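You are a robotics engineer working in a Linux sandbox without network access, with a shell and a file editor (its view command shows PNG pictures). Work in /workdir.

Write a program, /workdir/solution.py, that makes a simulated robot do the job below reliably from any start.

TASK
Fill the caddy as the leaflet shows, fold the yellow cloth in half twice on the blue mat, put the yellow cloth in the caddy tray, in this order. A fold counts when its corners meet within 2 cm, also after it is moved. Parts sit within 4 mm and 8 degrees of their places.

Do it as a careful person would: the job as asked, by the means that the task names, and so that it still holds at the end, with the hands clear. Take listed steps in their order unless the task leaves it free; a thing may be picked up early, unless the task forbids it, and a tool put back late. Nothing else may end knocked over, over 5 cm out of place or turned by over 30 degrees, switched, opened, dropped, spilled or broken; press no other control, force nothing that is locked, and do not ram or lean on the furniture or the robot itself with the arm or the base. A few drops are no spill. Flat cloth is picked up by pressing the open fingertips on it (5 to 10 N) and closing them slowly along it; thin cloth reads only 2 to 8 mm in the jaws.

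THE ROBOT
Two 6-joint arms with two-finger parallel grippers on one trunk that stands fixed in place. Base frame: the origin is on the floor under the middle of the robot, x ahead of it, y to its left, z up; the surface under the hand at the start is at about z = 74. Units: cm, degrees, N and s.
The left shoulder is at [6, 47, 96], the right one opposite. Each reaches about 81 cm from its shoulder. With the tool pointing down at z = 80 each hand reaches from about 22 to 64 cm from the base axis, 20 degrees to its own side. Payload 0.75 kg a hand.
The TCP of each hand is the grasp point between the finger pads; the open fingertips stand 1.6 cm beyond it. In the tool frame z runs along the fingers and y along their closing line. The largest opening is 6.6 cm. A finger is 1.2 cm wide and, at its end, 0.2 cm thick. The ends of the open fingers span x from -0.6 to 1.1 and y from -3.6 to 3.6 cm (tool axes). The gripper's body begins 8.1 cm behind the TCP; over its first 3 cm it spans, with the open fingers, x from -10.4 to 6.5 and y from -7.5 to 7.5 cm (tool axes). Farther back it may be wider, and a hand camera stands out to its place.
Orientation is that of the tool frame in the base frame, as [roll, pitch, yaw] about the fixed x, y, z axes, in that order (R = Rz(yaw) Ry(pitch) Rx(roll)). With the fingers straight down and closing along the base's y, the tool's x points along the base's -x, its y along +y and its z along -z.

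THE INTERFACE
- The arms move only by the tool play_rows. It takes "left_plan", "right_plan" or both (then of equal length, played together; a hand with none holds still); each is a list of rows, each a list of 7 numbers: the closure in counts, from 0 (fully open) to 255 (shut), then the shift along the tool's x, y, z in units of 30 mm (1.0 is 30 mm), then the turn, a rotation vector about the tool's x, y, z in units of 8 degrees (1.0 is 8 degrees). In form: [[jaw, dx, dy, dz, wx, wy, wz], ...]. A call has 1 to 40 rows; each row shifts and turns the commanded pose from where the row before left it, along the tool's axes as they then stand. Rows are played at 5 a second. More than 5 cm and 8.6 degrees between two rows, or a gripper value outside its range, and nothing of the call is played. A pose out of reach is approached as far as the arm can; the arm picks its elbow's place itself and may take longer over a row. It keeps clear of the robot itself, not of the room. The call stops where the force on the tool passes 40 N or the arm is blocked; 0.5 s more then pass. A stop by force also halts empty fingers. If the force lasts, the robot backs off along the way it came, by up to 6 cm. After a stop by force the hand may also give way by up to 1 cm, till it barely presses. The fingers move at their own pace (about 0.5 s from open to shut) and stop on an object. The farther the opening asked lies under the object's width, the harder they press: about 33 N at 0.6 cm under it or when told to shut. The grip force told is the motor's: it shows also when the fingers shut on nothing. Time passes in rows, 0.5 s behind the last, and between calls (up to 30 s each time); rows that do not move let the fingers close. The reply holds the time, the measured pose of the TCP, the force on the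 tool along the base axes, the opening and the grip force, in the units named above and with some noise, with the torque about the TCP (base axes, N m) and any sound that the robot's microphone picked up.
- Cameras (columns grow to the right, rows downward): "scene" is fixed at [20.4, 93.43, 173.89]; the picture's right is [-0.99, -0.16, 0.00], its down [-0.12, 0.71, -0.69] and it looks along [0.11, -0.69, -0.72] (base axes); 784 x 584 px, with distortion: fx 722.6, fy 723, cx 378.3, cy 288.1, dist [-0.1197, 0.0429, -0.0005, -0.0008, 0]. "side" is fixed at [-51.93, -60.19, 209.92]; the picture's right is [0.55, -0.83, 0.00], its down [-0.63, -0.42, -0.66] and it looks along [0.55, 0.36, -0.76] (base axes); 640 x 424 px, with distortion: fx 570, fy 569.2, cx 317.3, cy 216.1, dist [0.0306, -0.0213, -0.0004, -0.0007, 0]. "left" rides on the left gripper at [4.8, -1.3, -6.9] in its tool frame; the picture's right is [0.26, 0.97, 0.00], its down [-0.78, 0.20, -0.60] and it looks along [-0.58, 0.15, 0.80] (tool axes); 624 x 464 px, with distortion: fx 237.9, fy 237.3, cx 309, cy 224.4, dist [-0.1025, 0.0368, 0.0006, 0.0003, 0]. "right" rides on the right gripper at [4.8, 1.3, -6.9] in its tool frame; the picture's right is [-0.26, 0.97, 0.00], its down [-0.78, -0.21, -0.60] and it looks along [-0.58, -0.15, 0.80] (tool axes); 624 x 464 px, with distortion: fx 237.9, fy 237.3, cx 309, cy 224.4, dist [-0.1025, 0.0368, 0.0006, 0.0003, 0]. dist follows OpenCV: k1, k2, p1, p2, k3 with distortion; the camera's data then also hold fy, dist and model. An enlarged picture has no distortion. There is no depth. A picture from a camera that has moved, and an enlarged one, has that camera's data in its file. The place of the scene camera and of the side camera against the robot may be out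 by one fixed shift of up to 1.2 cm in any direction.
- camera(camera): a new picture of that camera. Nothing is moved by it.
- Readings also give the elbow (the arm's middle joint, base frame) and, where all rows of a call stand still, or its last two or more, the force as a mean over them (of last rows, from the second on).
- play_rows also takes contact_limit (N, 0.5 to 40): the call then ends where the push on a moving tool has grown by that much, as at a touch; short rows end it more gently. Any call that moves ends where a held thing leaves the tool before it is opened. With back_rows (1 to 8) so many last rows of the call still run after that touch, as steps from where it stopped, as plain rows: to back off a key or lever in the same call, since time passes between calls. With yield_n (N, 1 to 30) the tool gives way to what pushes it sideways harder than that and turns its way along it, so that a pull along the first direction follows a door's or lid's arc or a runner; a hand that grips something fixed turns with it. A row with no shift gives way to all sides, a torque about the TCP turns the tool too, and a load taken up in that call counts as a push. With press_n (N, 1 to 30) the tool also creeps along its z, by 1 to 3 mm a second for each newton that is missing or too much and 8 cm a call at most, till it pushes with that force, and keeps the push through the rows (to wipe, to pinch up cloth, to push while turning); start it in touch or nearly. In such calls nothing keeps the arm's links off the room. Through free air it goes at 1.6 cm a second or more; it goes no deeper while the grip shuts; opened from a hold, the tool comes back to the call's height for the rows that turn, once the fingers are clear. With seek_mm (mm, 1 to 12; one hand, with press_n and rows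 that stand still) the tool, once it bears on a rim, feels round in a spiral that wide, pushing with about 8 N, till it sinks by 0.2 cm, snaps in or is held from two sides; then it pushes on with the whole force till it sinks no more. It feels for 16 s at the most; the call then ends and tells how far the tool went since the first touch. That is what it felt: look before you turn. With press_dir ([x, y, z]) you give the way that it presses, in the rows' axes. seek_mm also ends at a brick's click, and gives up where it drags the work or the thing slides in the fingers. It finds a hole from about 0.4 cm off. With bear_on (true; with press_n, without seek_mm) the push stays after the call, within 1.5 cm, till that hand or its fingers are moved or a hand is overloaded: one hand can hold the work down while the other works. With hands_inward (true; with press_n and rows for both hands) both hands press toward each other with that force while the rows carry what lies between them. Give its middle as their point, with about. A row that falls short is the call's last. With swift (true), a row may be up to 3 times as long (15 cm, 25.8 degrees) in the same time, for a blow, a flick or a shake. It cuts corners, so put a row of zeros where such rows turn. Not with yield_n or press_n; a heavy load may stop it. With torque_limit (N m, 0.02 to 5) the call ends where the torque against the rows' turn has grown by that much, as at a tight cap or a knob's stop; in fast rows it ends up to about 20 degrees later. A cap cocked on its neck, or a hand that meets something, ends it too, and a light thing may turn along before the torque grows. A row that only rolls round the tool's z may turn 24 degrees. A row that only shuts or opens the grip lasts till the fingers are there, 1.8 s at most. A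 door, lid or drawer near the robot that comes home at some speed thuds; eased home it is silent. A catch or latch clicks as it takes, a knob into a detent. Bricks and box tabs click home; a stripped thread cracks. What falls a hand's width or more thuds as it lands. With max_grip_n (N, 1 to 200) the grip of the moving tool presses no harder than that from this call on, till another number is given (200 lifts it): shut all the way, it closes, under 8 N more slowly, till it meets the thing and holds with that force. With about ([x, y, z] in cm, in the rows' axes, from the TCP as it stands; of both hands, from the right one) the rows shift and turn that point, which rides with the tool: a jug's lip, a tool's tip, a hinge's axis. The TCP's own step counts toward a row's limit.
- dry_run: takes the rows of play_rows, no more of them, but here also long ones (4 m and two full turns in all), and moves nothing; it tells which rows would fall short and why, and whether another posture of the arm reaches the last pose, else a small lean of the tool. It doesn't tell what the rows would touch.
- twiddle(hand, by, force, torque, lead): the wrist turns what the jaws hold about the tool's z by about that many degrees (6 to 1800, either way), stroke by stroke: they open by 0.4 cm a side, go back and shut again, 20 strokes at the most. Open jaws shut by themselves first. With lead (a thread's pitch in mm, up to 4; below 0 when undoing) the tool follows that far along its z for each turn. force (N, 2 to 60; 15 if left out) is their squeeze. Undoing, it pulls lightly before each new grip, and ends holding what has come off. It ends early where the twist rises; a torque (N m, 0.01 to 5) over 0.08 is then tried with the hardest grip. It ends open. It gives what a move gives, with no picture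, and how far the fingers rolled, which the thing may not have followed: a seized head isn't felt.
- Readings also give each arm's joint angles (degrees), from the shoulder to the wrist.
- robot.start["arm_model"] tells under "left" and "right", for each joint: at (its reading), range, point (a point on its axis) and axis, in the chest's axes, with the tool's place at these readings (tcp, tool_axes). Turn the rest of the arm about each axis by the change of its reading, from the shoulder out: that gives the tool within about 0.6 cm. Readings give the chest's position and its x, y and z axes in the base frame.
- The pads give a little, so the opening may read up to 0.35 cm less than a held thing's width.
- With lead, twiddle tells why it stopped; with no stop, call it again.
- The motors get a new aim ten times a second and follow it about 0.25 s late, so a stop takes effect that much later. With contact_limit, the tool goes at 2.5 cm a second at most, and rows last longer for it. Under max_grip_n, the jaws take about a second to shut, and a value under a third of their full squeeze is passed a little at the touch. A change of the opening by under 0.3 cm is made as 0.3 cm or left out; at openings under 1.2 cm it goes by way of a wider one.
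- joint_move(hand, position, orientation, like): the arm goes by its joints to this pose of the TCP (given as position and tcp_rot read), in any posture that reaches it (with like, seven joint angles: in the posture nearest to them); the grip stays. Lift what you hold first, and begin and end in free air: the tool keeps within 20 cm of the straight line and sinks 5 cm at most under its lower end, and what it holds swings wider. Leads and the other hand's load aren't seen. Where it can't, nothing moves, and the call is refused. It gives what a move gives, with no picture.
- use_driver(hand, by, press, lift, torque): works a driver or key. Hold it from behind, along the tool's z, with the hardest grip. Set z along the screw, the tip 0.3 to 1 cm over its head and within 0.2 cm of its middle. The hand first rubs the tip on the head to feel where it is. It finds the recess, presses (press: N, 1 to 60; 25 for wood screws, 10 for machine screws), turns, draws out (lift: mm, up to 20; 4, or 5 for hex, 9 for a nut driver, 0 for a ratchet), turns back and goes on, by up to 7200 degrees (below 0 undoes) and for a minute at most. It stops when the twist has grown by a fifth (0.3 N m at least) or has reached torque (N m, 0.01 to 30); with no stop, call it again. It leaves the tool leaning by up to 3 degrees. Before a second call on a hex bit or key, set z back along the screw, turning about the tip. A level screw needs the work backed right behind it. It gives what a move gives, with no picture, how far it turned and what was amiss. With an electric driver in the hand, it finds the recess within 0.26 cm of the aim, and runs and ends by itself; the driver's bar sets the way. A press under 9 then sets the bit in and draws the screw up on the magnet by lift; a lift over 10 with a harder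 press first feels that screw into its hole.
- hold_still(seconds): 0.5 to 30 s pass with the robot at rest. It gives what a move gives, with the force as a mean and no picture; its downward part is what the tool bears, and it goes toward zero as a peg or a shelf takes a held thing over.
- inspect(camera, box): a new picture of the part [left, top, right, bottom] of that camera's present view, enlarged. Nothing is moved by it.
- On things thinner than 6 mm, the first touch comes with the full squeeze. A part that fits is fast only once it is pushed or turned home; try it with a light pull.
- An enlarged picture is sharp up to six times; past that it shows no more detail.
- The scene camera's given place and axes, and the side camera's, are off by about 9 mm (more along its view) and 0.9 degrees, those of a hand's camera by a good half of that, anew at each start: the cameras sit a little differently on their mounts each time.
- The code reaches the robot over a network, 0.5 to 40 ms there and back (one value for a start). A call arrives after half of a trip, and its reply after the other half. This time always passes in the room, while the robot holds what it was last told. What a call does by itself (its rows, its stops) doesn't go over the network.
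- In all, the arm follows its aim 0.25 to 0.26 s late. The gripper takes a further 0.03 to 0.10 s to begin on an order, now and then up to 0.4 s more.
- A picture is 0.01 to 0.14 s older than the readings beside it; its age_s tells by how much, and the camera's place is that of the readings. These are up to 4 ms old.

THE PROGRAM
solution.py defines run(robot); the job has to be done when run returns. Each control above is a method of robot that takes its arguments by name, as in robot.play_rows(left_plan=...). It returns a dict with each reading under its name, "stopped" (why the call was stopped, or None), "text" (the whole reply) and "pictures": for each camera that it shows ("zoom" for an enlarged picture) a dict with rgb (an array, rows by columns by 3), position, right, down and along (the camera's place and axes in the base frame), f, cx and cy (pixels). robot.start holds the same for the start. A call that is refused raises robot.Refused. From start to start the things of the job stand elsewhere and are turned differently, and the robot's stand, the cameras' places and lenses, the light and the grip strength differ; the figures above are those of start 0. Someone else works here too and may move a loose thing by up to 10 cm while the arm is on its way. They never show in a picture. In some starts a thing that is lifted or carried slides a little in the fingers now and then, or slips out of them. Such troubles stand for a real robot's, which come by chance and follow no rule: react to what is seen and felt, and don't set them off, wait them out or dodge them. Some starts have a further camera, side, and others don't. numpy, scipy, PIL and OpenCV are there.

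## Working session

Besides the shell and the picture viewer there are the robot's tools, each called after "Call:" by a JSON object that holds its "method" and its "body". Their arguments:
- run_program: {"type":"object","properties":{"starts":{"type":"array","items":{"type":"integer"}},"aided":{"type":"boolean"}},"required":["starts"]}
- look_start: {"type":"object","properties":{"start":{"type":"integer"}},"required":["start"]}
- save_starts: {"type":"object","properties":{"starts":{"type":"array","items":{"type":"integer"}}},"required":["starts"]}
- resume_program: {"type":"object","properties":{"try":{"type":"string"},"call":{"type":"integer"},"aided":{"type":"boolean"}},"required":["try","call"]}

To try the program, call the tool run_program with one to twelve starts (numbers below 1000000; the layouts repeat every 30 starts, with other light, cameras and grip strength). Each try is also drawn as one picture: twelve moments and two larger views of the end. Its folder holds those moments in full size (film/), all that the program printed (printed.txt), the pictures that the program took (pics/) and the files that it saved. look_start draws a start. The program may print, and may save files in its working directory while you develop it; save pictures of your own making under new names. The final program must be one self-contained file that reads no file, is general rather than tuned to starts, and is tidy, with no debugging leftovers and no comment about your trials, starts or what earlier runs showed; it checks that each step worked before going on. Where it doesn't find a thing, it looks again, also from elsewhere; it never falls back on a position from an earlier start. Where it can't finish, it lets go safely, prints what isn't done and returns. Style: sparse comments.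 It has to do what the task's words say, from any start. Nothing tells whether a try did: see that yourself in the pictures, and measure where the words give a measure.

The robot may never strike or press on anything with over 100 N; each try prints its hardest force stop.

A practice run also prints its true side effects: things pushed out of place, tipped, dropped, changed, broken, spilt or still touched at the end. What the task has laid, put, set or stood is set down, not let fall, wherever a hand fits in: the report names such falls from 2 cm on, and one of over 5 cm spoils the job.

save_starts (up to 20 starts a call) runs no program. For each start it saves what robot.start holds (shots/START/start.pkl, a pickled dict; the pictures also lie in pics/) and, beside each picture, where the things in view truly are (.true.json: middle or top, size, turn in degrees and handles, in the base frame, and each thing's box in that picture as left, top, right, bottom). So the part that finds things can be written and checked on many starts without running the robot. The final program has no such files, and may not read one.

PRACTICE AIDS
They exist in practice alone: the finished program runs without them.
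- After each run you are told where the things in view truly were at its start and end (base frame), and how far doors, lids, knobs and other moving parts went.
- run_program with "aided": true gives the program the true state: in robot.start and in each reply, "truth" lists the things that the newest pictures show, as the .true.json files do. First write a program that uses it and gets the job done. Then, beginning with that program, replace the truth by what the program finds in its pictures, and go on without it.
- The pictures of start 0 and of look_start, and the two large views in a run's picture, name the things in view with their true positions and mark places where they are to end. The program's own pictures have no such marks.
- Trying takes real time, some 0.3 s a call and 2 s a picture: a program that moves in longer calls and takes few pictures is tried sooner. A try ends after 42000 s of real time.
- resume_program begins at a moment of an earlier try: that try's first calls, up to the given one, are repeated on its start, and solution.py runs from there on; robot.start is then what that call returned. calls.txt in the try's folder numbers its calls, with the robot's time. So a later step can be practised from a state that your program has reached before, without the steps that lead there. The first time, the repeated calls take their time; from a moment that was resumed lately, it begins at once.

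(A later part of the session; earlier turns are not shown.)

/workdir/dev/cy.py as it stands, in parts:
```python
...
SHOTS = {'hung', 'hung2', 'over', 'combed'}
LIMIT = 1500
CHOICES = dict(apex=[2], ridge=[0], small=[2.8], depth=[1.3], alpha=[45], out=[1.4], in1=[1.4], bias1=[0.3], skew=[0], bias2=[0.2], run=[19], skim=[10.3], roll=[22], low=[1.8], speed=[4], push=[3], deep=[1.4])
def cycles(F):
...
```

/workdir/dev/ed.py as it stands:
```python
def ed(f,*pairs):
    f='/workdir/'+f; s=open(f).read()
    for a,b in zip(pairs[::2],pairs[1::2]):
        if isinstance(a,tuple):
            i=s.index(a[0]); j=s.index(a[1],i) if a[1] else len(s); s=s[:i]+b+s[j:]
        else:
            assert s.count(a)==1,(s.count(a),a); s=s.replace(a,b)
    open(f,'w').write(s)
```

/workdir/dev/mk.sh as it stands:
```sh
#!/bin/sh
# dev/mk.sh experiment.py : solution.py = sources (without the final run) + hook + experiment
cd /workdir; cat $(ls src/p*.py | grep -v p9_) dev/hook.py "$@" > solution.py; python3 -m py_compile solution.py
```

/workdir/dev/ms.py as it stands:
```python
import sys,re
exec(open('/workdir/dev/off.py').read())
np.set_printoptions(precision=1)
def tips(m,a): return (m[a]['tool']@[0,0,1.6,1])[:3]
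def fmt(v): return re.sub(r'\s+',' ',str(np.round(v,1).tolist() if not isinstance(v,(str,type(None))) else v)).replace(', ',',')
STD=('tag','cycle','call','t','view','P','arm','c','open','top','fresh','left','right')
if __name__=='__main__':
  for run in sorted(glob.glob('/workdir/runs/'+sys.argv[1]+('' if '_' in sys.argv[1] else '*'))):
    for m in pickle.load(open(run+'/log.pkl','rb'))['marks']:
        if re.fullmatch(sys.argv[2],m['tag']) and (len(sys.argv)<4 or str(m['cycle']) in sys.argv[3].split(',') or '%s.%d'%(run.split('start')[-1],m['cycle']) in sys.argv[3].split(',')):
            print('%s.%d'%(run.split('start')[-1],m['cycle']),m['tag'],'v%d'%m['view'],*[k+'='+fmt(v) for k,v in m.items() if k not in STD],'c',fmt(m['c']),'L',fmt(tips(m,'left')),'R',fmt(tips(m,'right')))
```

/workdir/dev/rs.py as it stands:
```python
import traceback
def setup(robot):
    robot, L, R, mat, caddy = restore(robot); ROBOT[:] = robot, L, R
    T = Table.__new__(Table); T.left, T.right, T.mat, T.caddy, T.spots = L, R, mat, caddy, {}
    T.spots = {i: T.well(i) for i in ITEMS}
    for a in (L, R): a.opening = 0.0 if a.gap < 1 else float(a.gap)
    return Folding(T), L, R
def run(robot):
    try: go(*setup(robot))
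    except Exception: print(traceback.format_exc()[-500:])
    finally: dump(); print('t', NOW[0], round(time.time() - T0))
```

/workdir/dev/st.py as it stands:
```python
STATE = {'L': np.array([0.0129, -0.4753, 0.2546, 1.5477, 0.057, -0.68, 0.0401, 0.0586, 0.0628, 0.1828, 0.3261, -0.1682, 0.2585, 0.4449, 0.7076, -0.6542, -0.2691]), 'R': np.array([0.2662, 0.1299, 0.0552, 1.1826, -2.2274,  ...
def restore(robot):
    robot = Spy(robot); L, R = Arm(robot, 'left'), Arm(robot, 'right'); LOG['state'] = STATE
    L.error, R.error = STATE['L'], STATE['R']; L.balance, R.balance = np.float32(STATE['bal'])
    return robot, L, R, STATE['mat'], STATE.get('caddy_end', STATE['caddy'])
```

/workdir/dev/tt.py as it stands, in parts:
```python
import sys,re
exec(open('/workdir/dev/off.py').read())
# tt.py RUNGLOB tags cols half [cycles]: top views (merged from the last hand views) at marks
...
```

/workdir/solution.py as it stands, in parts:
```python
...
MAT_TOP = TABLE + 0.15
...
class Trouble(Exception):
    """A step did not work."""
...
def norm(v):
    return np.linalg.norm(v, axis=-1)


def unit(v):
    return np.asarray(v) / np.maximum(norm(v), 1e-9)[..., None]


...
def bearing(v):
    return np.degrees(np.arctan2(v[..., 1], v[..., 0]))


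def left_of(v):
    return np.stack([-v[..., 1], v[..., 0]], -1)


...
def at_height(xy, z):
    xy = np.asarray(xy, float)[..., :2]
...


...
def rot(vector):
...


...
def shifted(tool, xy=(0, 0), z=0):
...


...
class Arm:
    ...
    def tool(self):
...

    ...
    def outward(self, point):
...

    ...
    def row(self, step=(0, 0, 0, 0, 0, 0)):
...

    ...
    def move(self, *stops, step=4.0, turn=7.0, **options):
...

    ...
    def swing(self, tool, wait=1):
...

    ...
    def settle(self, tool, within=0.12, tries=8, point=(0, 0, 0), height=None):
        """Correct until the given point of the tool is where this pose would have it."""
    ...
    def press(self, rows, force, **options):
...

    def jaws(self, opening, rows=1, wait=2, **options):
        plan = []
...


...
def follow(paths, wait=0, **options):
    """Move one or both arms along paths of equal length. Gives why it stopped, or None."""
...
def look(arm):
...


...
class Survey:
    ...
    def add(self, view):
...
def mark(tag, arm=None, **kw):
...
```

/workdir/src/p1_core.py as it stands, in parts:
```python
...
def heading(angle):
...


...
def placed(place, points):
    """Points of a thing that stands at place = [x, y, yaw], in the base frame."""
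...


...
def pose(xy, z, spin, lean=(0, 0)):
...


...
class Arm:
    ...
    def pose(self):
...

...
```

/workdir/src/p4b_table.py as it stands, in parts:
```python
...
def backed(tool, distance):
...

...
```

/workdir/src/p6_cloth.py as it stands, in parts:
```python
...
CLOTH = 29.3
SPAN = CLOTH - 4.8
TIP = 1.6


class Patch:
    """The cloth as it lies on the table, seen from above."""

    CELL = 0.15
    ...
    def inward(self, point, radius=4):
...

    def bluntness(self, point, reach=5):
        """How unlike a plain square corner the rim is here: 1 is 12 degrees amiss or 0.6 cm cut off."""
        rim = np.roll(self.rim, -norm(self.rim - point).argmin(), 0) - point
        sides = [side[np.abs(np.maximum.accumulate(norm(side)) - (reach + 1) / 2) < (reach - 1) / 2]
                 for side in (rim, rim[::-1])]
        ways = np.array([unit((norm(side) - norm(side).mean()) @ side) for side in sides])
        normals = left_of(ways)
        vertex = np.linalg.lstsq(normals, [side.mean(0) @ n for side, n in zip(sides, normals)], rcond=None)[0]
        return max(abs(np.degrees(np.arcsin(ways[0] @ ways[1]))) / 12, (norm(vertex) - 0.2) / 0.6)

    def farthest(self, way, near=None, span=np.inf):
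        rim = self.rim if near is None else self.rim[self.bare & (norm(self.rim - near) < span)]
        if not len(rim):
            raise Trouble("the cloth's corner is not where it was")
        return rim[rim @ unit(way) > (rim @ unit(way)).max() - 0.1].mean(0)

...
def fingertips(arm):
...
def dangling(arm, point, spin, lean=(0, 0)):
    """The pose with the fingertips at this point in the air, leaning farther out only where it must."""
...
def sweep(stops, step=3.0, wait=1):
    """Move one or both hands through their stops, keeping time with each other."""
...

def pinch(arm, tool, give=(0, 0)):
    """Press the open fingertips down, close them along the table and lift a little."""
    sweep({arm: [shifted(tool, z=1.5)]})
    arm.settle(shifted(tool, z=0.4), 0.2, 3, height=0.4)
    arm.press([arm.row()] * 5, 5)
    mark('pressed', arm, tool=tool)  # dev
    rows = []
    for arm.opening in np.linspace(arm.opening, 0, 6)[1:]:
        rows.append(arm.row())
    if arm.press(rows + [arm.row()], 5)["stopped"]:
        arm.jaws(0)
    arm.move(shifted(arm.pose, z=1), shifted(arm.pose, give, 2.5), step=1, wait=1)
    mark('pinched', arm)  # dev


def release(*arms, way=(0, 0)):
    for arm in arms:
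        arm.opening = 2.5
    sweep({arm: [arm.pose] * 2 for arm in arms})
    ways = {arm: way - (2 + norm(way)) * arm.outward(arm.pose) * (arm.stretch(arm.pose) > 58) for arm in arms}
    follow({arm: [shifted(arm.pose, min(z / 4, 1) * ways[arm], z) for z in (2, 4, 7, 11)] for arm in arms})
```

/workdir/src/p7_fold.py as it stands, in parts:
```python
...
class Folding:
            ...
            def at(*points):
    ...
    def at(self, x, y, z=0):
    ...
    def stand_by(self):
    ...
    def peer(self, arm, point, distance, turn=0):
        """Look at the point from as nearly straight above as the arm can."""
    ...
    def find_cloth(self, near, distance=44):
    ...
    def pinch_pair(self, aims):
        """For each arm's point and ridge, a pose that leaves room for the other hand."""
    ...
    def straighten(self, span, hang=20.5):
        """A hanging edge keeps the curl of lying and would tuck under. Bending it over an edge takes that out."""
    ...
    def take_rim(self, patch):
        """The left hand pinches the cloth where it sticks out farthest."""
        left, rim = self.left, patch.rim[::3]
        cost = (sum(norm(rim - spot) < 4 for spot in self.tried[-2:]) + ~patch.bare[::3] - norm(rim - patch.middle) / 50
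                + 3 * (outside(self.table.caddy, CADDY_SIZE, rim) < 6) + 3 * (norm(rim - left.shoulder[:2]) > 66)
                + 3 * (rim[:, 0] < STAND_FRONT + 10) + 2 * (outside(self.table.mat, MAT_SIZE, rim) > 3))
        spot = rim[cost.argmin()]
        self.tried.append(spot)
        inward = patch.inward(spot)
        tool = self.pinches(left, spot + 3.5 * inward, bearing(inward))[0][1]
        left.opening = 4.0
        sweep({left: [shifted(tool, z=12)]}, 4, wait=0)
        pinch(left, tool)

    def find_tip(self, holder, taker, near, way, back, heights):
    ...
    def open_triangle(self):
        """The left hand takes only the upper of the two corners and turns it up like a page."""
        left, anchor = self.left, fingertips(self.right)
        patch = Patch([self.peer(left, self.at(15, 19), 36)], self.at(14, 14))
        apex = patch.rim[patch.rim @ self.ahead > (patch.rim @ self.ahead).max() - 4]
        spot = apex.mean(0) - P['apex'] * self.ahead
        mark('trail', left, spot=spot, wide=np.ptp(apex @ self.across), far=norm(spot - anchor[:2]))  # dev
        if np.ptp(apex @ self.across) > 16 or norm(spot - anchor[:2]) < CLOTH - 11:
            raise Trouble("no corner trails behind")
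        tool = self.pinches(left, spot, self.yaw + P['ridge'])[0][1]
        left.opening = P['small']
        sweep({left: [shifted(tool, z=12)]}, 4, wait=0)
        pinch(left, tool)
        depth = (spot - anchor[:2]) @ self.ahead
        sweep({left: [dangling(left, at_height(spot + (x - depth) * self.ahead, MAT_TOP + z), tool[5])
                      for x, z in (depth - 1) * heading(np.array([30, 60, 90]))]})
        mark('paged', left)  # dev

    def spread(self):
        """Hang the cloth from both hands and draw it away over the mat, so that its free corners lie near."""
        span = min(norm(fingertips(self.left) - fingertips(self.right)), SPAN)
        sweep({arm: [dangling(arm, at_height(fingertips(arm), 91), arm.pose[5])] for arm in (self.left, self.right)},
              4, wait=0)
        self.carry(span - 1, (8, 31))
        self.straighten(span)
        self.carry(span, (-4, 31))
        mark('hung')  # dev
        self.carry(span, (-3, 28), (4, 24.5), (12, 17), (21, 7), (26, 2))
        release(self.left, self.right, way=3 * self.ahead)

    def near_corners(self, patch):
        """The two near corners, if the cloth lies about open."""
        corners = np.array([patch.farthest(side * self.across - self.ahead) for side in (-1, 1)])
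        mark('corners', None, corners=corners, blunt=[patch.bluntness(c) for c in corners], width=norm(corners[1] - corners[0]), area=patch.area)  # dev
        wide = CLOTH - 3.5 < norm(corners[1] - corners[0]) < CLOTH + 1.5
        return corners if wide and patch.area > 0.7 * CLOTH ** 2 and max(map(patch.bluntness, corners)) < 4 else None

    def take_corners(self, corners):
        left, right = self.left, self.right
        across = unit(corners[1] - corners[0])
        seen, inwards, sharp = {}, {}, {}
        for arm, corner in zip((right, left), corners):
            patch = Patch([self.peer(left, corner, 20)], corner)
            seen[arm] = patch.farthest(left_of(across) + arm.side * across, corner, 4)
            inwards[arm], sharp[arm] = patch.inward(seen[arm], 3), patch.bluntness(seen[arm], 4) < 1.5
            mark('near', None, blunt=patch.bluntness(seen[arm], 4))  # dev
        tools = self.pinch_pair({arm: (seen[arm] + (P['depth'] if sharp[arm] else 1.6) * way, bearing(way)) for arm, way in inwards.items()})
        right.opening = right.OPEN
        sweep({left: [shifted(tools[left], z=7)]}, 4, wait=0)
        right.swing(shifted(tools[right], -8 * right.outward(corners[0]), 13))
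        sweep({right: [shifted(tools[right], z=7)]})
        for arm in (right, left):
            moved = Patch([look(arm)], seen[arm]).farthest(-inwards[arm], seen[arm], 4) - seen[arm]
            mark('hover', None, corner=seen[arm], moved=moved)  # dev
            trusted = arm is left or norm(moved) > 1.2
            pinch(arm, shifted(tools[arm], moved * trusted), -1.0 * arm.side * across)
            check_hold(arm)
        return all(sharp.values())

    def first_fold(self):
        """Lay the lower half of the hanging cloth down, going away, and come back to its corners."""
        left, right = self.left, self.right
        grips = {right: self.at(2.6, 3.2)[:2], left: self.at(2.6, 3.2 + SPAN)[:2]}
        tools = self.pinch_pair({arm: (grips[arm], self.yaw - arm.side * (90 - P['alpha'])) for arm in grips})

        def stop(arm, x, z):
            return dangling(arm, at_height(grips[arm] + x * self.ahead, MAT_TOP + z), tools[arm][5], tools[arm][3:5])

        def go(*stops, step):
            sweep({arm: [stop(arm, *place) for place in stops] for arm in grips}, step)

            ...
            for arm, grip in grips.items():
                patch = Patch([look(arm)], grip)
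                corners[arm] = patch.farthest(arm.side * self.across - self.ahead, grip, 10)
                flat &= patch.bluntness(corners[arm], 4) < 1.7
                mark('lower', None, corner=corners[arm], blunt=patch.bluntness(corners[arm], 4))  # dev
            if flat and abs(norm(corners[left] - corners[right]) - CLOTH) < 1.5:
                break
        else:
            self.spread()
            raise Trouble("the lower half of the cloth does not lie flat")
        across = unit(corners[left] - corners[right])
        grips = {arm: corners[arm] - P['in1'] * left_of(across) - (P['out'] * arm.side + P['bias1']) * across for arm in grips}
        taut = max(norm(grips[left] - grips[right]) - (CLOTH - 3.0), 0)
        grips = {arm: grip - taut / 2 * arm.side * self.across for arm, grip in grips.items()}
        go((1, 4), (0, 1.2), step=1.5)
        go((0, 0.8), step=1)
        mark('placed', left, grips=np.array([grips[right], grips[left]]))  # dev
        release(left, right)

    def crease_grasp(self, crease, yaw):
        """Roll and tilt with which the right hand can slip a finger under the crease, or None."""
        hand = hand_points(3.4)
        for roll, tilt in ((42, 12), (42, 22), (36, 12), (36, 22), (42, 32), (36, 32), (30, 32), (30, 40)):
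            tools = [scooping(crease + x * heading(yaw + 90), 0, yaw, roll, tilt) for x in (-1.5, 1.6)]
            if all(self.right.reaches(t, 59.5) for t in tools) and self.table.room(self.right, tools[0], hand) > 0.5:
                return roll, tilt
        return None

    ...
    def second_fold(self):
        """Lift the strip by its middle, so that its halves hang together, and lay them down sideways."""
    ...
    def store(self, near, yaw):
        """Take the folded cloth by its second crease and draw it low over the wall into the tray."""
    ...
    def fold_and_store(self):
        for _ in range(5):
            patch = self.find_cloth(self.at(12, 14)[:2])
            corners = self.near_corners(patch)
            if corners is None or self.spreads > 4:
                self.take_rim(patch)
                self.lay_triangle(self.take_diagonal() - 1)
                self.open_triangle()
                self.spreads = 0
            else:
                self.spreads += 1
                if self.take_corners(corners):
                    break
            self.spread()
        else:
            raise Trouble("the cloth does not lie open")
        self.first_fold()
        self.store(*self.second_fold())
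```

```bash
cd /workdir; python3 dev/ms.py 044 '.*' | sed 's/ L \[.*//' | cut -c1-260;  grep "MARK p" runs/044_start0/log.txt | cut -c1-40; python3 dev/tg.py 044 '.*' 5
```

```text
0.0 trail v1 spot=[50.9,21.2] wide=9.4 far=23.1 c [[55.2,20.6,74.3],[32.3,5.2,77.0],[52.8,17.2,74.3],[38.1,40.1,74.8]]
0.0 pressed v2 tool=[50.9,21.2,75.8,0.0,-0.0,-12.0] c [[55.6,20.5,74.3],[32.3,5.2,77.0],[53.2,17.2,74.3],[38.1,40.2,74.8]]
0.0 pinched v3 c [[55.3,20.4,76.0],[32.3,5.2,77.0],[53.7,17.9,74.3],[38.8,40.4,74.8]]
0.0 paged v5 c [[41.3,23.1,87.3],[32.3,5.2,77.0],[53.7,17.6,74.3],[39.0,42.2,74.5]]
0.0 hung v6 c [[33.9,22.4,104.5],[26.9,6.6,104.0],[30.0,7.2,79.2],[36.2,34.1,80.4]]
0.0 corners v9 corners=[[34.8,4.7],[41.6,32.7]] blunt=[0.2,0.6] width=28.9 area=719.5 c [[65.5,17.6,74.3],[57.8,-0.1,74.3],[34.3,4.0,74.3],[41.5,32.4,74.6]]
0.0 near v10 blunt=0.1 c [[65.5,17.6,74.3],[57.8,-0.1,74.3],[34.3,4.0,74.3],[41.5,32.4,74.6]]
0.0 near v11 blunt=0.3 c [[65.5,17.6,74.3],[57.8,-0.1,74.3],[34.3,4.0,74.3],[41.5,32.4,74.6]]
0.0 hover v12 corner=[34.6,4.6] moved=[0.0,-0.1] c [[65.5,17.6,74.3],[57.8,-0.1,74.3],[34.3,4.0,74.3],[41.5,32.4,74.6]]
0.0 pressed v13 tool=[35.5,5.2,75.7,6.6,4.5,34.5] c [[65.5,17.6,74.3],[57.8,-0.1,74.3],[34.3,4.0,74.3],[41.5,32.4,74.6]]
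0.0 pinched v14 c [[65.5,17.6,74.3],[57.4,0.0,74.3],[34.7,5.4,76.7],[41.5,32.5,74.6]]
0.0 hover v15 corner=[41.6,32.8] moved=[0.1,0.0] c [[65.5,17.6,74.3],[57.4,0.0,74.3],[34.7,5.4,76.7],[41.5,32.5,74.6]]
0.0 pressed v16 tool=[42.2,31.6,75.8,0.0,0.0,-66.1] c [[65.5,17.6,74.3],[57.4,0.0,74.3],[34.7,5.4,76.7],[41.5,32.5,74.6]]
0.0 pinched v17 c [[65.2,17.9,74.3],[57.4,0.0,74.3],[34.7,5.4,76.7],[41.5,30.5,78.0]]
0.0 hung2 v18 c [[28.1,31.1,79.8],[29.6,5.4,79.6],[27.8,7.3,105.6],[34.2,32.1,107.1]]
0.0 lower v19 corner=[34.6,4.8] blunt=2.1 c [[36.6,32.8,74.5],[33.7,4.4,76.4],[36.7,5.5,81.8],[42.7,30.2,83.3]]
0.0 lower v20 corner=[36.7,33.1] blunt=0.2 c [[36.6,32.8,74.5],[33.7,4.4,76.4],[36.7,5.5,81.8],[42.7,30.2,83.3]]
0.0 hung2 v21 c [[37.8,33.5,78.9],[29.5,6.0,79.6],[28.2,7.6,105.5],[34.2,32.3,106.9]]
0.0 lower v22 corner=[33.4,5.6] blunt=1.8 c [[38.1,33.1,74.5],[32.7,5.3,76.4],[36.8,5.3,82.1],[42.4,30.1,83.3]]
0.0 lower v23 corner=[38.2,33.4] blunt=0.3 c [[38.1,33.1,74.5],[32.7,5.3,76.4],[36.8,5.3,82.1],[42.4,30.1,83.2]]
0.0 hung2 v24 c [[39.8,33.0,79.3],[30.2,5.9,79.5],[28.3,7.5,105.4],[34.1,32.1,107.1]]
0.0 lower v25 corner=[35.1,5.5] blunt=1.5 c [[36.1,32.8,74.5],[34.8,4.2,76.2],[37.0,5.3,82.0],[42.5,30.3,83.3]]
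0.0 lower v26 corner=[36.3,33.1] blunt=0.1 c [[36.1,32.8,74.5],[34.8,4.2,76.2],[37.0,5.2,81.9],[42.5,30.3,83.3]]
0.0 hung v27 c [[38.1,31.9,78.9],[30.1,4.5,79.2],[27.4,6.1,105.2],[33.5,31.1,106.9]]
[8 282 181] MARK pressed 2.79 0.19 {'too
[11 285 196] MARK pinched 0.22 0.19 {}
[14 288 203] MARK paged 0.22 0.19 {}
[42 334 276] MARK pressed 6.60 6.51 {'to
[45 343 299] MARK pinched 6.60 0.25 {}
[50 347 310] MARK pressed 6.54 0.25 {'to
[53 356 332] MARK pinched 0.15 0.25 {}
24
```

View /workdir/view/a.png

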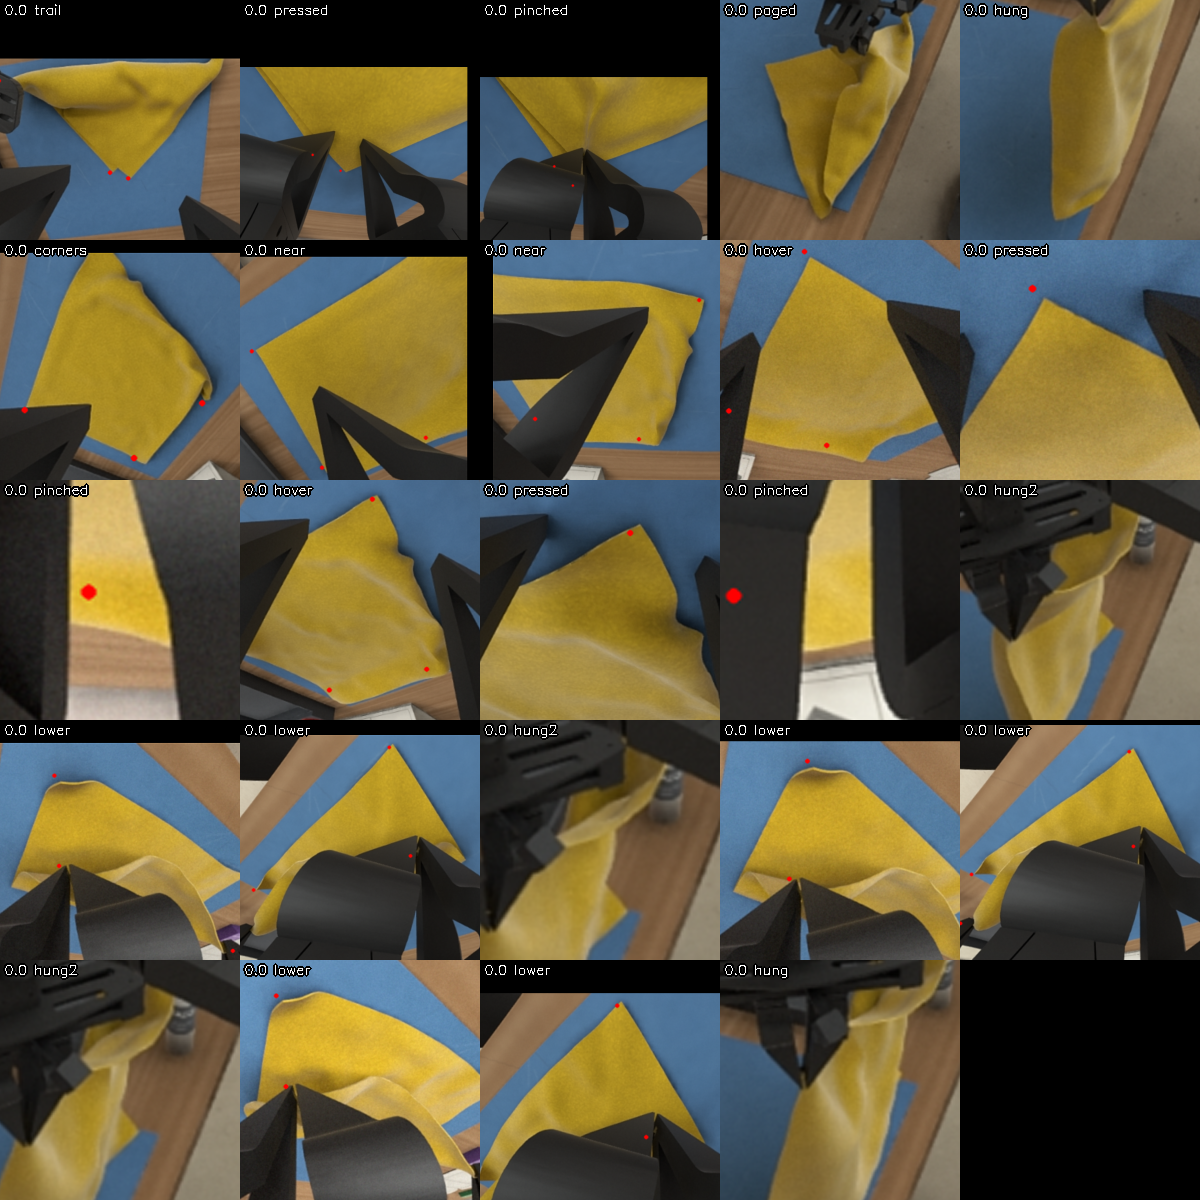

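```bash
cd /workdir
cat > /tmp/e.py <<'E'
import sys; sys.path.insert(0,'/workdir/dev')
from ed import ed
ed('src/p6_cloth.py',
("    def bluntness(self", "    def farthest("), '''    def corner(self, way, near=None, span=np.inf):
        """Where the rim's sides meet. Blunt tells how unlike a square corner it is: 1 is 12 degrees or 0.6 cm amiss."""
        point = self.farthest(way, near, span)
        rim = np.roll(self.rim, -norm(self.rim - point).argmin(), 0) - point
        sides = [side[np.abs(np.maximum.accumulate(norm(side)) - 3.7) < 2] for side in (rim, rim[::-1])]
        if min(map(len, sides)) < 5:
            return Corner(point, -unit(way), np.inf)
        ways = np.array([unit((norm(side) - norm(side).mean()) @ side) for side in sides])
        normals = left_of(ways)
        vertex = np.linalg.lstsq(normals, [side.mean(0) @ n for side, n in zip(sides, normals)], rcond=None)[0]
        blunt = max(abs(np.degrees(np.arcsin(ways[0] @ ways[1]))) / 12, (norm(rim - vertex).min() - 0.2) / 0.6)
        if blunt > 1.5:
            return Corner(point, self.inward(point), blunt)
        return Corner(point + vertex, unit(ways.sum(0)), blunt)

''',
"SPAN = CLOTH - 4.8\nTIP = 1.6\n", '''TIP = 1.6
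# A pinch from this opening takes only the top layer.
NIP = 2.8

Corner = namedtuple("Corner", "point inward blunt")
''',
"def release(", '''def unpinch(arm, way):
    """Press the pinched cloth down and open along it, which draws the ridge flat again."""
    arm.press([arm.row()] * 4, 3)
    step = np.r_[at_height(way, 0) @ arm.tool[:3, :3] / 3 / 4, 0, 0, 0]
    rows = []
    for arm.opening in np.linspace(0, NIP + P['more'], 5)[1:]:
        rows.append(arm.row(step))
    arm.press(rows + [arm.row()], 3)


def release(''')
ed('src/p7_fold.py',
"left.opening = P['small']", "left.opening = NIP",
"min(norm(fingertips(self.left) - fingertips(self.right)), SPAN)", "min(norm(fingertips(self.left) - fingertips(self.right)), CLOTH - 5)",
("        depth = (spot - anchor[:2]) @ self.ahead", "        mark('paged'"), '''        edge = fingertips(left) - anchor
        sweep({left: [dangling(left, anchor + rot(at_height(-angle * self.across, 0)) @ edge, tool[5])
                      for angle in (30, 60, 90)]})
''',
("    def near_corners(self", "    def crease_grasp("), '''    def near_corners(self, patch):
        """The two near corners, if the cloth lies about open."""
        points, _, blunt = map(np.array, zip(*[patch.corner(side * self.across - self.ahead) for side in (-1, 1)]))
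        mark('corners', None, corners=points, blunt=blunt, width=norm(points[1] - points[0]), area=patch.area)  # dev
        wide = CLOTH - 3.5 < norm(points[1] - points[0]) < CLOTH + 1.5
        return points if wide and patch.area > 0.55 * CLOTH ** 2 and blunt.max() < 4 else None

    def take_corners(self, corners):
        """Pinch both near corners. Gives how far apart the hands can then be."""
        left, right = self.left, self.right
        across = unit(corners[1] - corners[0])
        seen = {arm: Patch([self.peer(left, point, 20)], point).corner(left_of(across) + arm.side * across, point, 4)
                for arm, point in zip((right, left), corners)}
        spots = {arm: corner.point + P['depth'] * corner.inward for arm, corner in seen.items()}
        tools = self.pinch_pair({arm: (spots[arm], bearing(corner.inward)) for arm, corner in seen.items()})
        left.opening = right.opening = NIP
        sweep({left: [shifted(tools[left], z=7)]}, 4, wait=0)
        right.swing(shifted(tools[right], -8 * right.outward(corners[0]), 13))
        sweep({right: [shifted(tools[right], z=7)]})
        for arm, corner in seen.items():
            moved = Patch([look(arm)], corner.point).corner(-corner.inward, corner.point, 4).point - corner.point
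            mark('hover', None, corner=corner.point, blunt=corner.blunt, moved=moved)  # dev
            trusted = arm is left or norm(moved) > 1.2
            pinch(arm, shifted(tools[arm], moved * trusted), 1.2 * across * (arm is right))
        return norm(spots[left] - spots[right]) - 0.7 * NIP - P['slack']

    def first_fold(self, span):
        """Lay the lower half of the hanging cloth down, going away, and come back to its corners."""
        left, right = self.left, self.right
        grips = {right: self.at(2.6, 3.2)[:2], left: self.at(2.6, 3.2 + span)[:2]}
        tools = self.pinch_pair({arm: (grips[arm], self.yaw - arm.side * 45) for arm in grips})

        def stop(arm, x, z):
            return dangling(arm, at_height(grips[arm] + x * self.ahead, MAT_TOP + z), tools[arm][5], tools[arm][3:5])

        def go(*stops, step):
            sweep({arm: [stop(arm, *place) for place in stops] for arm in grips}, step)

        for hang in (20.5, 19.5):
            go((6, 14), (6, CLOTH + 2), step=4)
            self.straighten(span, hang)
            go((-6, CLOTH + 2), step=4)
            mark('hung2')  # dev
            go((-5, CLOTH - 2.3), (2, CLOTH - 6), (12.5, CLOTH - 16), step=4)
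            go((8, 11), (2.5, 7.5), step=2.3)
            corners = {}
            for arm, grip in grips.items():
                corners[arm] = Patch([look(arm)], grip).corner(arm.side * self.across - self.ahead, grip, 10)
                mark('lower', None, corner=corners[arm].point, blunt=corners[arm].blunt)  # dev
            edge = corners[left].point - corners[right].point
            if max(corner.blunt for corner in corners.values()) < 1.7 and abs(norm(edge) - CLOTH) < 1.5:
                break
        else:
            self.spread()
            raise Trouble("the lower half of the cloth does not lie flat")
        across, middle = unit(edge), corners[right].point + edge / 2
        grips = {arm: middle - (0.7 * P['depth'] + P['in1']) * left_of(across) + (arm.side * span / 2 - P['bias1']) * across for arm in grips}
        go((1, 4), (0, 1.2), step=1.5)
        go((0, 0.8), step=1)
        mark('placed', left, grips=np.array([grips[right], grips[left]]))  # dev
        for arm in grips:
            unpinch(arm, arm.side * (0.35 * NIP + P['slack'] / 2) * across)
        follow({arm: [shifted(arm.pose, -min(z / 4, 2) * arm.outward(arm.pose), z) for z in (1.5, 4, 7, 11)] for arm in grips})

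''',
("                if self.take_corners(corners):", "            self.spread()\n        else:\n            raise Trouble(\"the cloth does not lie open"), "                break\n",
"        self.first_fold()\n", "        self.first_fold(self.take_corners(corners))\n")
ed('dev/cy.py', "small=[2.8], depth=[1.3], alpha=[45], out=[1.4], in1=[1.4], bias1=[0.3]", "more=[0.6], slack=[0.3], depth=[2.4], in1=[0], bias1=[0]")
E
python3 /tmp/e.py; cat > dev/y2.py <<'E'
def go(F, L, R):
    P.update({k: v[0] for k, v in CHOICES.items()}); SHOTS.add('paged')
    c = F.near_corners(F.find_cloth(F.at(12, 14)[:2]))
    F.first_fold(F.take_corners(c)); F.store(*F.second_fold())
E
dev/mk.sh dev/st.py dev/rs.py dev/cy.py dev/y2.py; grep -n "SPAN\|bluntness" solution.py
```

```text
(no output)
```

Call:
{"method": "resume_program", "body": {"try": "044_start0", "call": 247, "aided": true}}

```text
start 0: the program ran to its end; ended at 475 s after 36 calls; force stops 0; side effects: screen cloth is still touched; picture: runs/045_start0/film.png
truly, at the start (base frame, cm): air duster middle [32.5, -5.3, 79.9], turned -26.0 degrees; putty pot middle [27.5, -19.3, 76.8], turned 145.0 degrees; screen spray middle [33.4, -12.1, 79.3], turned 169.0 degrees; swab tube middle [28.5, -10.8, 78.0], turned -97.0 degrees; keyboard brush middle [26.7, -27.7, 77.8], turned -112.0 degrees; yellow cloth middle [53.8, 16.8, 76.0], its own corners [[41.8, 19.5, 75.6], [45.9, 15.8, 74.3], [55.4, 5.0, 74.3], [58.7, 21.7, 77.6]], 29% lying open; blue mat top [50.5, 17.5, 74.2], turned -100.0 degrees; caddy tray top [46.5, -17.3, 74.4], turned -100.0 degrees; caddy middle [49.5, -17.8, 75.5], turned -100.0 degrees
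truly, at the end (base frame, cm): air duster middle [60.3, -11.9, 80.3], turned -81.0 degrees; putty pot middle [59.3, -17.2, 77.2], turned 153.0 degrees; screen spray middle [58.5, -22.1, 79.7], turned -127.0 degrees; swab tube middle [28.5, -10.8, 78.1], turned -97.0 degrees; keyboard brush middle [26.7, -27.7, 77.8], turned -112.0 degrees; yellow cloth middle [39.7, 26.9, 75.6], its own corners [[40.9, 31.2, 82.6], [36.8, 34.0, 75.3], [29.7, 30.3, 69.8], [39.9, 32.5, 74.6]], 29% lying open; caddy tray top [45.5, -18.1, 74.4], turned -100.0 degrees; fan carton middle [50.7, 51.4, 75.2], turned -93.0 degrees; paste carton middle [62.6, 49.9, 75.1], turned -16.0 degrees; caddy middle [48.5, -18.6, 75.5], turned -100.0 degrees; white spares box right front ear middle [47.6, 60.8, 74.1], turned to -0.0 degrees (shut 90.0, open 0.0); white spares box right side middle [57.3, 59.1, 74.1], turned to 0.0 degrees (shut 90.0, open 0.0); white spares box right back ear middle [66.6, 57.6, 74.1], turned to 0.0 degrees (shut 90.0, open 0.0); white spares box right lid wing middle [76.1, 56.9, 74.1], turned to 0.0 degrees (shut 90.0, open 0.0)
truly, parts that move: white spares box right side turns from 90 (shut) to 0 (open) degrees: 0 at the start, 0 to 0 on the way, 0 at the end; white spares box right back ear turns from 90 (shut) to 0 (open) degrees: 0 at the start, 0 to 0 on the way, 0 at the end; white spares box right front ear turns from 90 (shut) to 0 (open) degrees: -0 at the start, -0 to -0 on the way, -0 at the end; white spares box right lid wing turns from 90 (shut) to 0 (open) degrees: 0 at the start, 0 to 0 on the way, 0 at the end; white spares box front wall turns from 90 (shut) to 0 (open) degrees: -0 at the start, -0 to -0 on the way, -0 at the end; white spares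 box wall top turns from 90 (shut) to 0 (open) degrees: -0 at the start, -0 to -0 on the way, -0 at the end; white spares box inner wall turns from 90 (shut) to 0 (open) degrees: 0 at the start, 0 to 0 on the way, 0 at the end
^^^^^^^^
  File "solution.py", line 1413, in first_fold
    corners[arm] = Patch([look(arm)], grip).corner(arm.side * self.across - self.ahead, grip, 10)
                   ~~~~~~~~~~~~~~~~~~~~~~~~~~~~~~~^^^^^^^^^^^^^^^^^^^^^^^^^^^^^^^^^^^^^^^^^^^^^^^
  File "solution.py", line 968, in corner
    point = self.farthest(way, near, span)
  File "solution.py", line 984, in farthest
    raise Trouble("the cloth's corner is not where it was")
<run_path>.Trouble: the cloth's corner is not where it was

t 475.2 407
```

```bash
cd /workdir; python3 dev/ms.py 045 '.*' | sed 's/ L \[.*//' | cut -c1-260;  grep "MARK p" runs/045_start0/log.txt | cut -c1-40; python3 dev/tg.py 045 '(?!pinched).*' 5
```

```text
0.0 corners v1 corners=[[33.5,3.7],[38.5,32.6]] blunt=[0.8,0.1] width=29.3 area=856.3 c [[38.3,32.3,74.5],[33.8,3.7,76.3],[61.2,-2.5,75.3],[67.0,25.9,74.7]]
0.0 hover v4 corner=[33.6,3.6] blunt=1.4 moved=[0.5,-0.1] c [[38.3,32.3,74.5],[33.8,3.7,76.3],[61.2,-2.5,75.3],[67.0,25.9,74.7]]
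0.0 pressed v5 tool=[35.3,5.0,75.7,6.3,5.0,38.5] c [[38.3,32.3,74.5],[33.0,3.5,74.4],[61.2,-2.5,75.3],[67.0,25.9,74.7]]
0.0 pinched v6 c [[38.0,32.0,74.5],[33.0,3.5,75.8],[60.5,-3.0,75.3],[66.9,25.8,74.7]]
0.0 hover v7 corner=[38.5,32.6] blunt=0.0 moved=[-0.3,-0.2] c [[38.0,32.0,74.5],[33.0,3.5,75.8],[60.5,-3.0,75.3],[66.9,25.8,74.7]]
0.0 pressed v8 tool=[39.5,30.5,75.8,0.0,0.0,-57.2] c [[38.1,31.9,74.6],[33.0,3.5,75.8],[60.5,-3.0,75.3],[66.9,25.8,74.7]]
0.0 pinched v9 c [[37.6,32.0,77.5],[32.4,4.1,75.7],[60.6,-2.5,75.3],[65.8,26.7,74.7]]
0.0 hung2 v10 c [[32.8,32.7,106.5],[36.6,35.1,79.8],[28.5,29.1,70.4],[40.8,34.2,80.1]]
[18 444 322] MARK pressed 2.85 2.76 {'to
[21 452 344] MARK pinched 2.85 0.06 {}
[26 456 351] MARK pressed 2.73 0.06 {'to
[29 460 363] MARK pinched 0.19 0.06 {}
6
```

View /workdir/view/a.png

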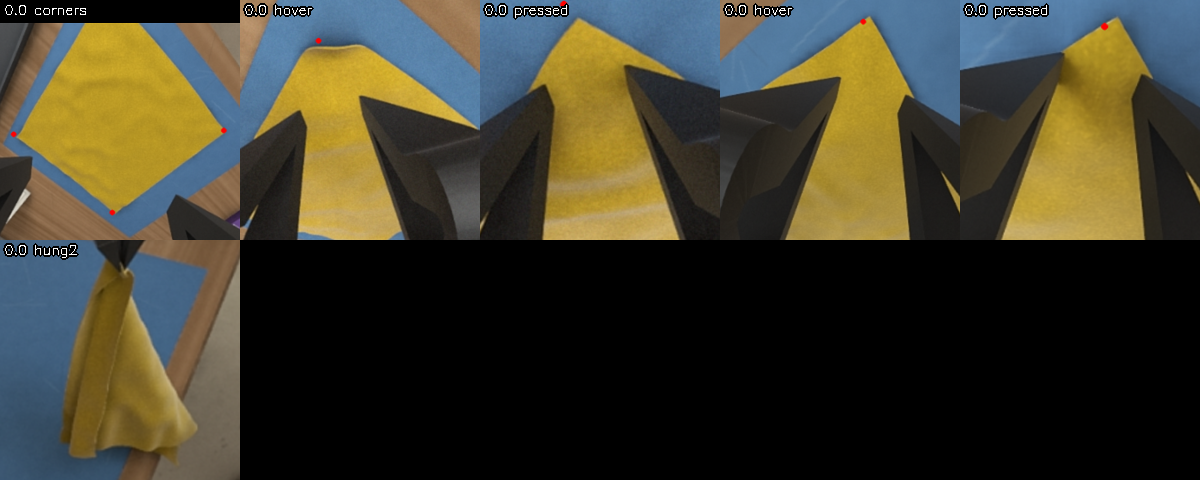

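```bash
cd /workdir; cat > dev/y2.py <<'E'
def go(F, L, R):
    global mark
    P.update({k: v[0] for k, v in CHOICES.items()}); m = mark; mark = lambda *a, **k: None
    F.stand_by(); rng = np.random.default_rng(0); n = 0
    for tilt, ops, ridges in ((0, (2.4, 2.8, 3.4, 4.0), (0, -45, -90, -135)), (42, (2.8, 3.4, 4.0, 5.0), (0, -45, -90))):
        for op in ops:
            out = []
            for r in ridges:
                n += 1; yaw = -12 + r
                p = np.array([50, 15]) + placed(np.array([0, 0, -12.]), [(n % 4 - 1.5) * 6 + rng.uniform(-1, 1), (n // 4 % 4 - 1.5) * 6 + rng.uniform(-1, 1)])
                tool = backed(pose(p, MAT_TOP, yaw, tilt * heading(yaw)), TIP)
                L.opening = op; sweep({L: [shifted(L.pose, z=4), shifted(tool, z=5)]}, 4, wait=0); pinch(L, tool); g = L.gap
                sweep({L: [shifted(tool, z=.8)]}); unpinch(L, np.zeros(2)); out.append('%.2f' % g)
            print(tilt, op, *out, end=' | ')
        F.peer(L, np.array([50, 15.]), 40); m('a')
E
dev/mk.sh dev/st.py dev/rs.py dev/cy.py dev/y2.py
```

```text
(no output)
```

Call:
{"method": "resume_program", "body": {"try": "044_start0", "call": 247, "aided": true}}

```text
start 0: the program ran to its end; ended at 938 s after 294 calls; force stops 0; side effects: none; picture: runs/046_start0/film.png
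truly, at the start (base frame, cm): air duster middle [32.5, -5.3, 79.9], turned -26.0 degrees; putty pot middle [27.5, -19.3, 76.8], turned 145.0 degrees; screen spray middle [33.4, -12.1, 79.3], turned 169.0 degrees; swab tube middle [28.5, -10.8, 78.0], turned -97.0 degrees; keyboard brush middle [26.7, -27.7, 77.8], turned -112.0 degrees; yellow cloth middle [53.8, 16.8, 76.0], its own corners [[41.8, 19.5, 75.6], [45.9, 15.8, 74.3], [55.4, 5.0, 74.3], [58.7, 21.7, 77.6]], 29% lying open; blue mat top [50.5, 17.5, 74.2], turned -100.0 degrees; caddy tray top [46.5, -17.3, 74.4], turned -100.0 degrees; caddy middle [49.5, -17.8, 75.5], turned -100.0 degrees
truly, at the end (base frame, cm): air duster middle [60.3, -11.9, 80.3], turned -81.0 degrees; putty pot middle [59.3, -17.2, 77.2], turned 153.0 degrees; screen spray middle [58.5, -22.1, 79.7], turned -127.0 degrees; swab tube middle [28.5, -10.8, 78.1], turned -97.0 degrees; keyboard brush middle [26.7, -27.7, 77.8], turned -112.0 degrees; yellow cloth middle [41.8, 15.5, 74.5], its own corners [[27.9, 28.6, 72.1], [30.3, 0.8, 76.4], [58.4, 4.0, 75.0], [53.9, 29.4, 74.6]], 87% lying open; blue mat top [50.5, 17.5, 74.2], turned -100.0 degrees; caddy tray top [45.5, -18.1, 74.4], turned -100.0 degrees; caddy middle [48.5, -18.6, 75.5], turned -100.0 degrees
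truly, parts that move: white spares box right back ear turns from 90 (shut) to 0 (open) degrees: 0 at the start, 0 to 0 on the way, 0 at the end; white spares box right lid wing turns from 90 (shut) to 0 (open) degrees: 0 at the start, 0 to 0 on the way, 0 at the end; white spares box right side turns from 90 (shut) to 0 (open) degrees: 0 at the start, 0 to 0 on the way, 0 at the end; white spares box right front ear turns from 90 (shut) to 0 (open) degrees: -0 at the start, -0 to -0 on the way, -0 at the end
0 2.4 0.00 0.00 0.00 0.06 | 0 2.8 0.00 0.19 0.09 0.00 | 0 3.4 0.19 0.19 0.00 0.15 | 0 4.0 0.22 0.22 0.00 0.15 | 42 2.8 0.19 0.15 0.00 | 42 3.4 0.19 0.19 0.15 | 42 4.0 0.22 0.28 0.19 | 42 5.0 0.68 0.00 0.25 | t 938.5 1054
```

```bash
cd /workdir; python3 dev/tt.py 046 a 3 22
```

```text
2
```

View /workdir/view/a.png

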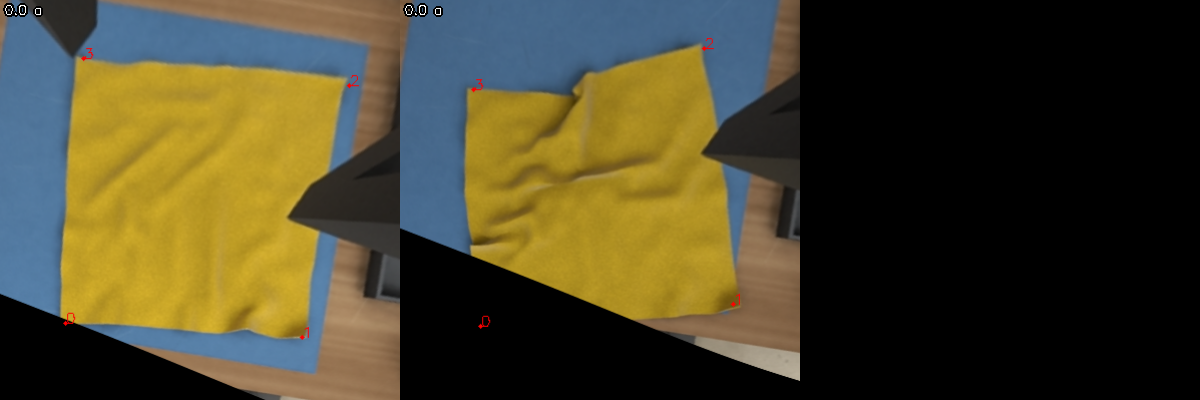

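```bash
cd /workdir
cat > /tmp/e.py <<'E'
import sys; sys.path.insert(0,'/workdir/dev')
from ed import ed
ed('src/p6_cloth.py',
"# A pinch from this opening takes only the top layer.\nNIP = 2.8\n", "",
("def pinch(arm", "def release("), '''def pinch(arm, tool, openings, give=(0, 0)):
    """Press the fingertips down and close them along the table, from ever wider openings until they hold.

    A narrow opening takes only the top layer. Gives the one that held."""
    for opening in openings:
        arm.opening = opening
        sweep({arm: [shifted(tool, z=1.5)]})
        arm.settle(shifted(tool, z=0.5), 0.2, 3, height=0.4)
        arm.press([arm.row()] * 5, P['force'])
        mark('pressed', arm, tool=tool)  # dev
        rows = []
        for arm.opening in np.linspace(opening, 0, 6)[1:]:
            rows.append(arm.row())
        if arm.press(rows + [arm.row()], P['force'])["stopped"]:
            arm.jaws(0)
        arm.move(shifted(arm.pose, z=1), shifted(arm.pose, z=2.2), step=1, wait=1)
        mark('pinched', arm, opening=opening, gap=10 * arm.gap)  # dev
        if arm.gap > 0.11:
            if any(give):
                arm.move(shifted(arm.pose, give))
            return opening
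    arm.jaws(opening)
    raise Trouble(f"the {arm.name} hand does not get hold of the cloth")


def unpinch(arm, opening, way):
    """Press the pinched cloth down and open along it, which draws the ridge flat again."""
    arm.press([arm.row()] * 4, 3)
    step = np.r_[at_height(way, 0) @ arm.tool[:3, :3] / 3 / 4, 0, 0, 0]
    rows = []
    for arm.opening in np.linspace(0, opening + P['more'], 5)[1:]:
        rows.append(arm.row(step))
    arm.press(rows + [arm.row()], 3)
    mark('unpinched', arm)  # dev


''')
ed('src/p7_fold.py',
'''        left.opening = 4.0
        sweep({left: [shifted(tool, z=12)]}, 4, wait=0)
        pinch(left, tool)''', '''        sweep({left: [shifted(tool, z=12)]}, 4, wait=0)
        pinch(left, tool, (3.5, 4.5, 6))''',
'''        left.opening = NIP
        sweep({left: [shifted(tool, z=12)]}, 4, wait=0)
        pinch(left, tool)''', '''        sweep({left: [shifted(tool, z=12)]}, 4, wait=0)
        pinch(left, tool, (2.8, 3.1, 3.4, 3.8, 4.2))''',
"left.opening = right.opening = NIP", "right.opening = right.OPEN",
("        for arm, corner in seen.items():\n            moved", "    def first_fold("), '''        openings = {}
        for arm, corner in seen.items():
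            moved = Patch([look(arm)], corner.point).corner(-corner.inward, corner.point, 4).point - corner.point
            mark('hover', None, corner=corner.point, blunt=corner.blunt, moved=moved)  # dev
            trusted = arm is left or norm(moved) > 1.2
            openings[arm] = pinch(arm, shifted(tools[arm], moved * trusted), (3.4, 3.9, 4.4), 1.5 * across * (arm is right))
        return norm(spots[left] - spots[right]) - 0.35 * sum(openings.values()) - P['slack'], openings

''',
"def first_fold(self, span):", "def first_fold(self, span, openings):",
"unpinch(arm, arm.side * (0.35 * NIP + P['slack'] / 2) * across)", "unpinch(arm, openings[arm], arm.side * (0.35 * openings[arm] + P['slack'] / 2) * across)",
"        pinch(left, tool)\n        if left.gap < 0.27", "        pinch(left, tool, (left.OPEN,) * 2)\n        if left.gap < 0.27",
"self.first_fold(self.take_corners(corners))", "self.first_fold(*self.take_corners(corners))")
ed('dev/cy.py', "more=[0.6], slack=[0.3], depth=[2.4]", "force=[8], more=[0.3], slack=[0.3], depth=[2.7]")
E
python3 /tmp/e.py; cat > dev/y2.py <<'E'
def go(F, L, R):
    P.update({k: v[0] for k, v in CHOICES.items()}); SHOTS.add('paged')
    c = F.near_corners(F.find_cloth(F.at(12, 14)[:2]))
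    F.first_fold(*F.take_corners(c)); F.store(*F.second_fold())
E
dev/mk.sh dev/st.py dev/rs.py dev/cy.py dev/y2.py; grep -n "NIP" solution.py
```

```text
(no output)
```

Call:
{"method": "resume_program", "body": {"try": "044_start0", "call": 247, "aided": true}}

```text
start 0: the program ran to its end; ended at 560 s after 98 calls; force stops 0; side effects: none; picture: runs/047_start0/film.png
truly, at the start (base frame, cm): air duster middle [32.5, -5.3, 79.9], turned -26.0 degrees; putty pot middle [27.5, -19.3, 76.8], turned 145.0 degrees; screen spray middle [33.4, -12.1, 79.3], turned 169.0 degrees; swab tube middle [28.5, -10.8, 78.0], turned -97.0 degrees; keyboard brush middle [26.7, -27.7, 77.8], turned -112.0 degrees; yellow cloth middle [53.8, 16.8, 76.0], its own corners [[41.8, 19.5, 75.6], [45.9, 15.8, 74.3], [55.4, 5.0, 74.3], [58.7, 21.7, 77.6]], 29% lying open; blue mat top [50.5, 17.5, 74.2], turned -100.0 degrees; caddy tray top [46.5, -17.3, 74.4], turned -100.0 degrees; caddy middle [49.5, -17.8, 75.5], turned -100.0 degrees
truly, at the end (base frame, cm): air duster middle [60.3, -11.9, 80.3], turned -81.0 degrees; putty pot middle [59.3, -17.2, 77.2], turned 153.0 degrees; screen spray middle [58.5, -22.1, 79.7], turned -127.0 degrees; swab tube middle [28.5, -10.8, 78.1], turned -97.0 degrees; keyboard brush middle [26.7, -27.7, 77.8], turned -112.0 degrees; yellow cloth middle [44.7, -18.1, 75.1], its own corners [[40.5, -10.0, 76.0], [42.2, -11.7, 74.5], [38.5, -9.7, 74.6], [40.3, -9.7, 74.9]], 27% lying open; blue mat top [50.5, 17.5, 74.2], turned -100.0 degrees; caddy tray top [45.5, -18.1, 74.4], turned -100.0 degrees; caddy middle [48.5, -18.6, 75.5], turned -100.0 degrees; leaflet middle [77.9, -18.1, 87.3], turned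 -106.0 degrees; fan carton middle [50.7, 51.4, 75.2], turned -93.0 degrees; white spares box right front ear middle [47.6, 60.8, 74.1], turned to -0.0 degrees (shut 90.0, open 0.0); white spares box right side middle [57.3, 59.1, 74.1], turned to 0.0 degrees (shut 90.0, open 0.0); white spares box inner wall middle [45.0, 73.7, 74.1], turned to 0.0 degrees (shut 90.0, open 0.0); white spares box wall top middle [47.5, 73.3, 74.1], turned to -0.0 degrees (shut 90.0, open 0.0)
truly, parts that move: white spares box right back ear turns from 90 (shut) to 0 (open) degrees: 0 at the start, 0 to 0 on the way, 0 at the end; white spares box right lid wing turns from 90 (shut) to 0 (open) degrees: 0 at the start, 0 to 0 on the way, 0 at the end; white spares box right side turns from 90 (shut) to 0 (open) degrees: 0 at the start, 0 to 0 on the way, 0 at the end; white spares box right front ear turns from 90 (shut) to 0 (open) degrees: -0 at the start, -0 to -0 on the way, -0 at the end; white spares box wall top turns from 90 (shut) to 0 (open) degrees: -0 at the start, -0 to -0 on the way, -0 at the end; white spares box inner wall turns from 90 (shut) to 0 (open) degrees: 0 at the start, 0 to 0 on the way, 0 at the end; white spares box front wall turns from 90 (shut) to 0 (open) degrees: -0 at the start, -0 to -0 on the way, -0 at the end
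t 560.3 354
```

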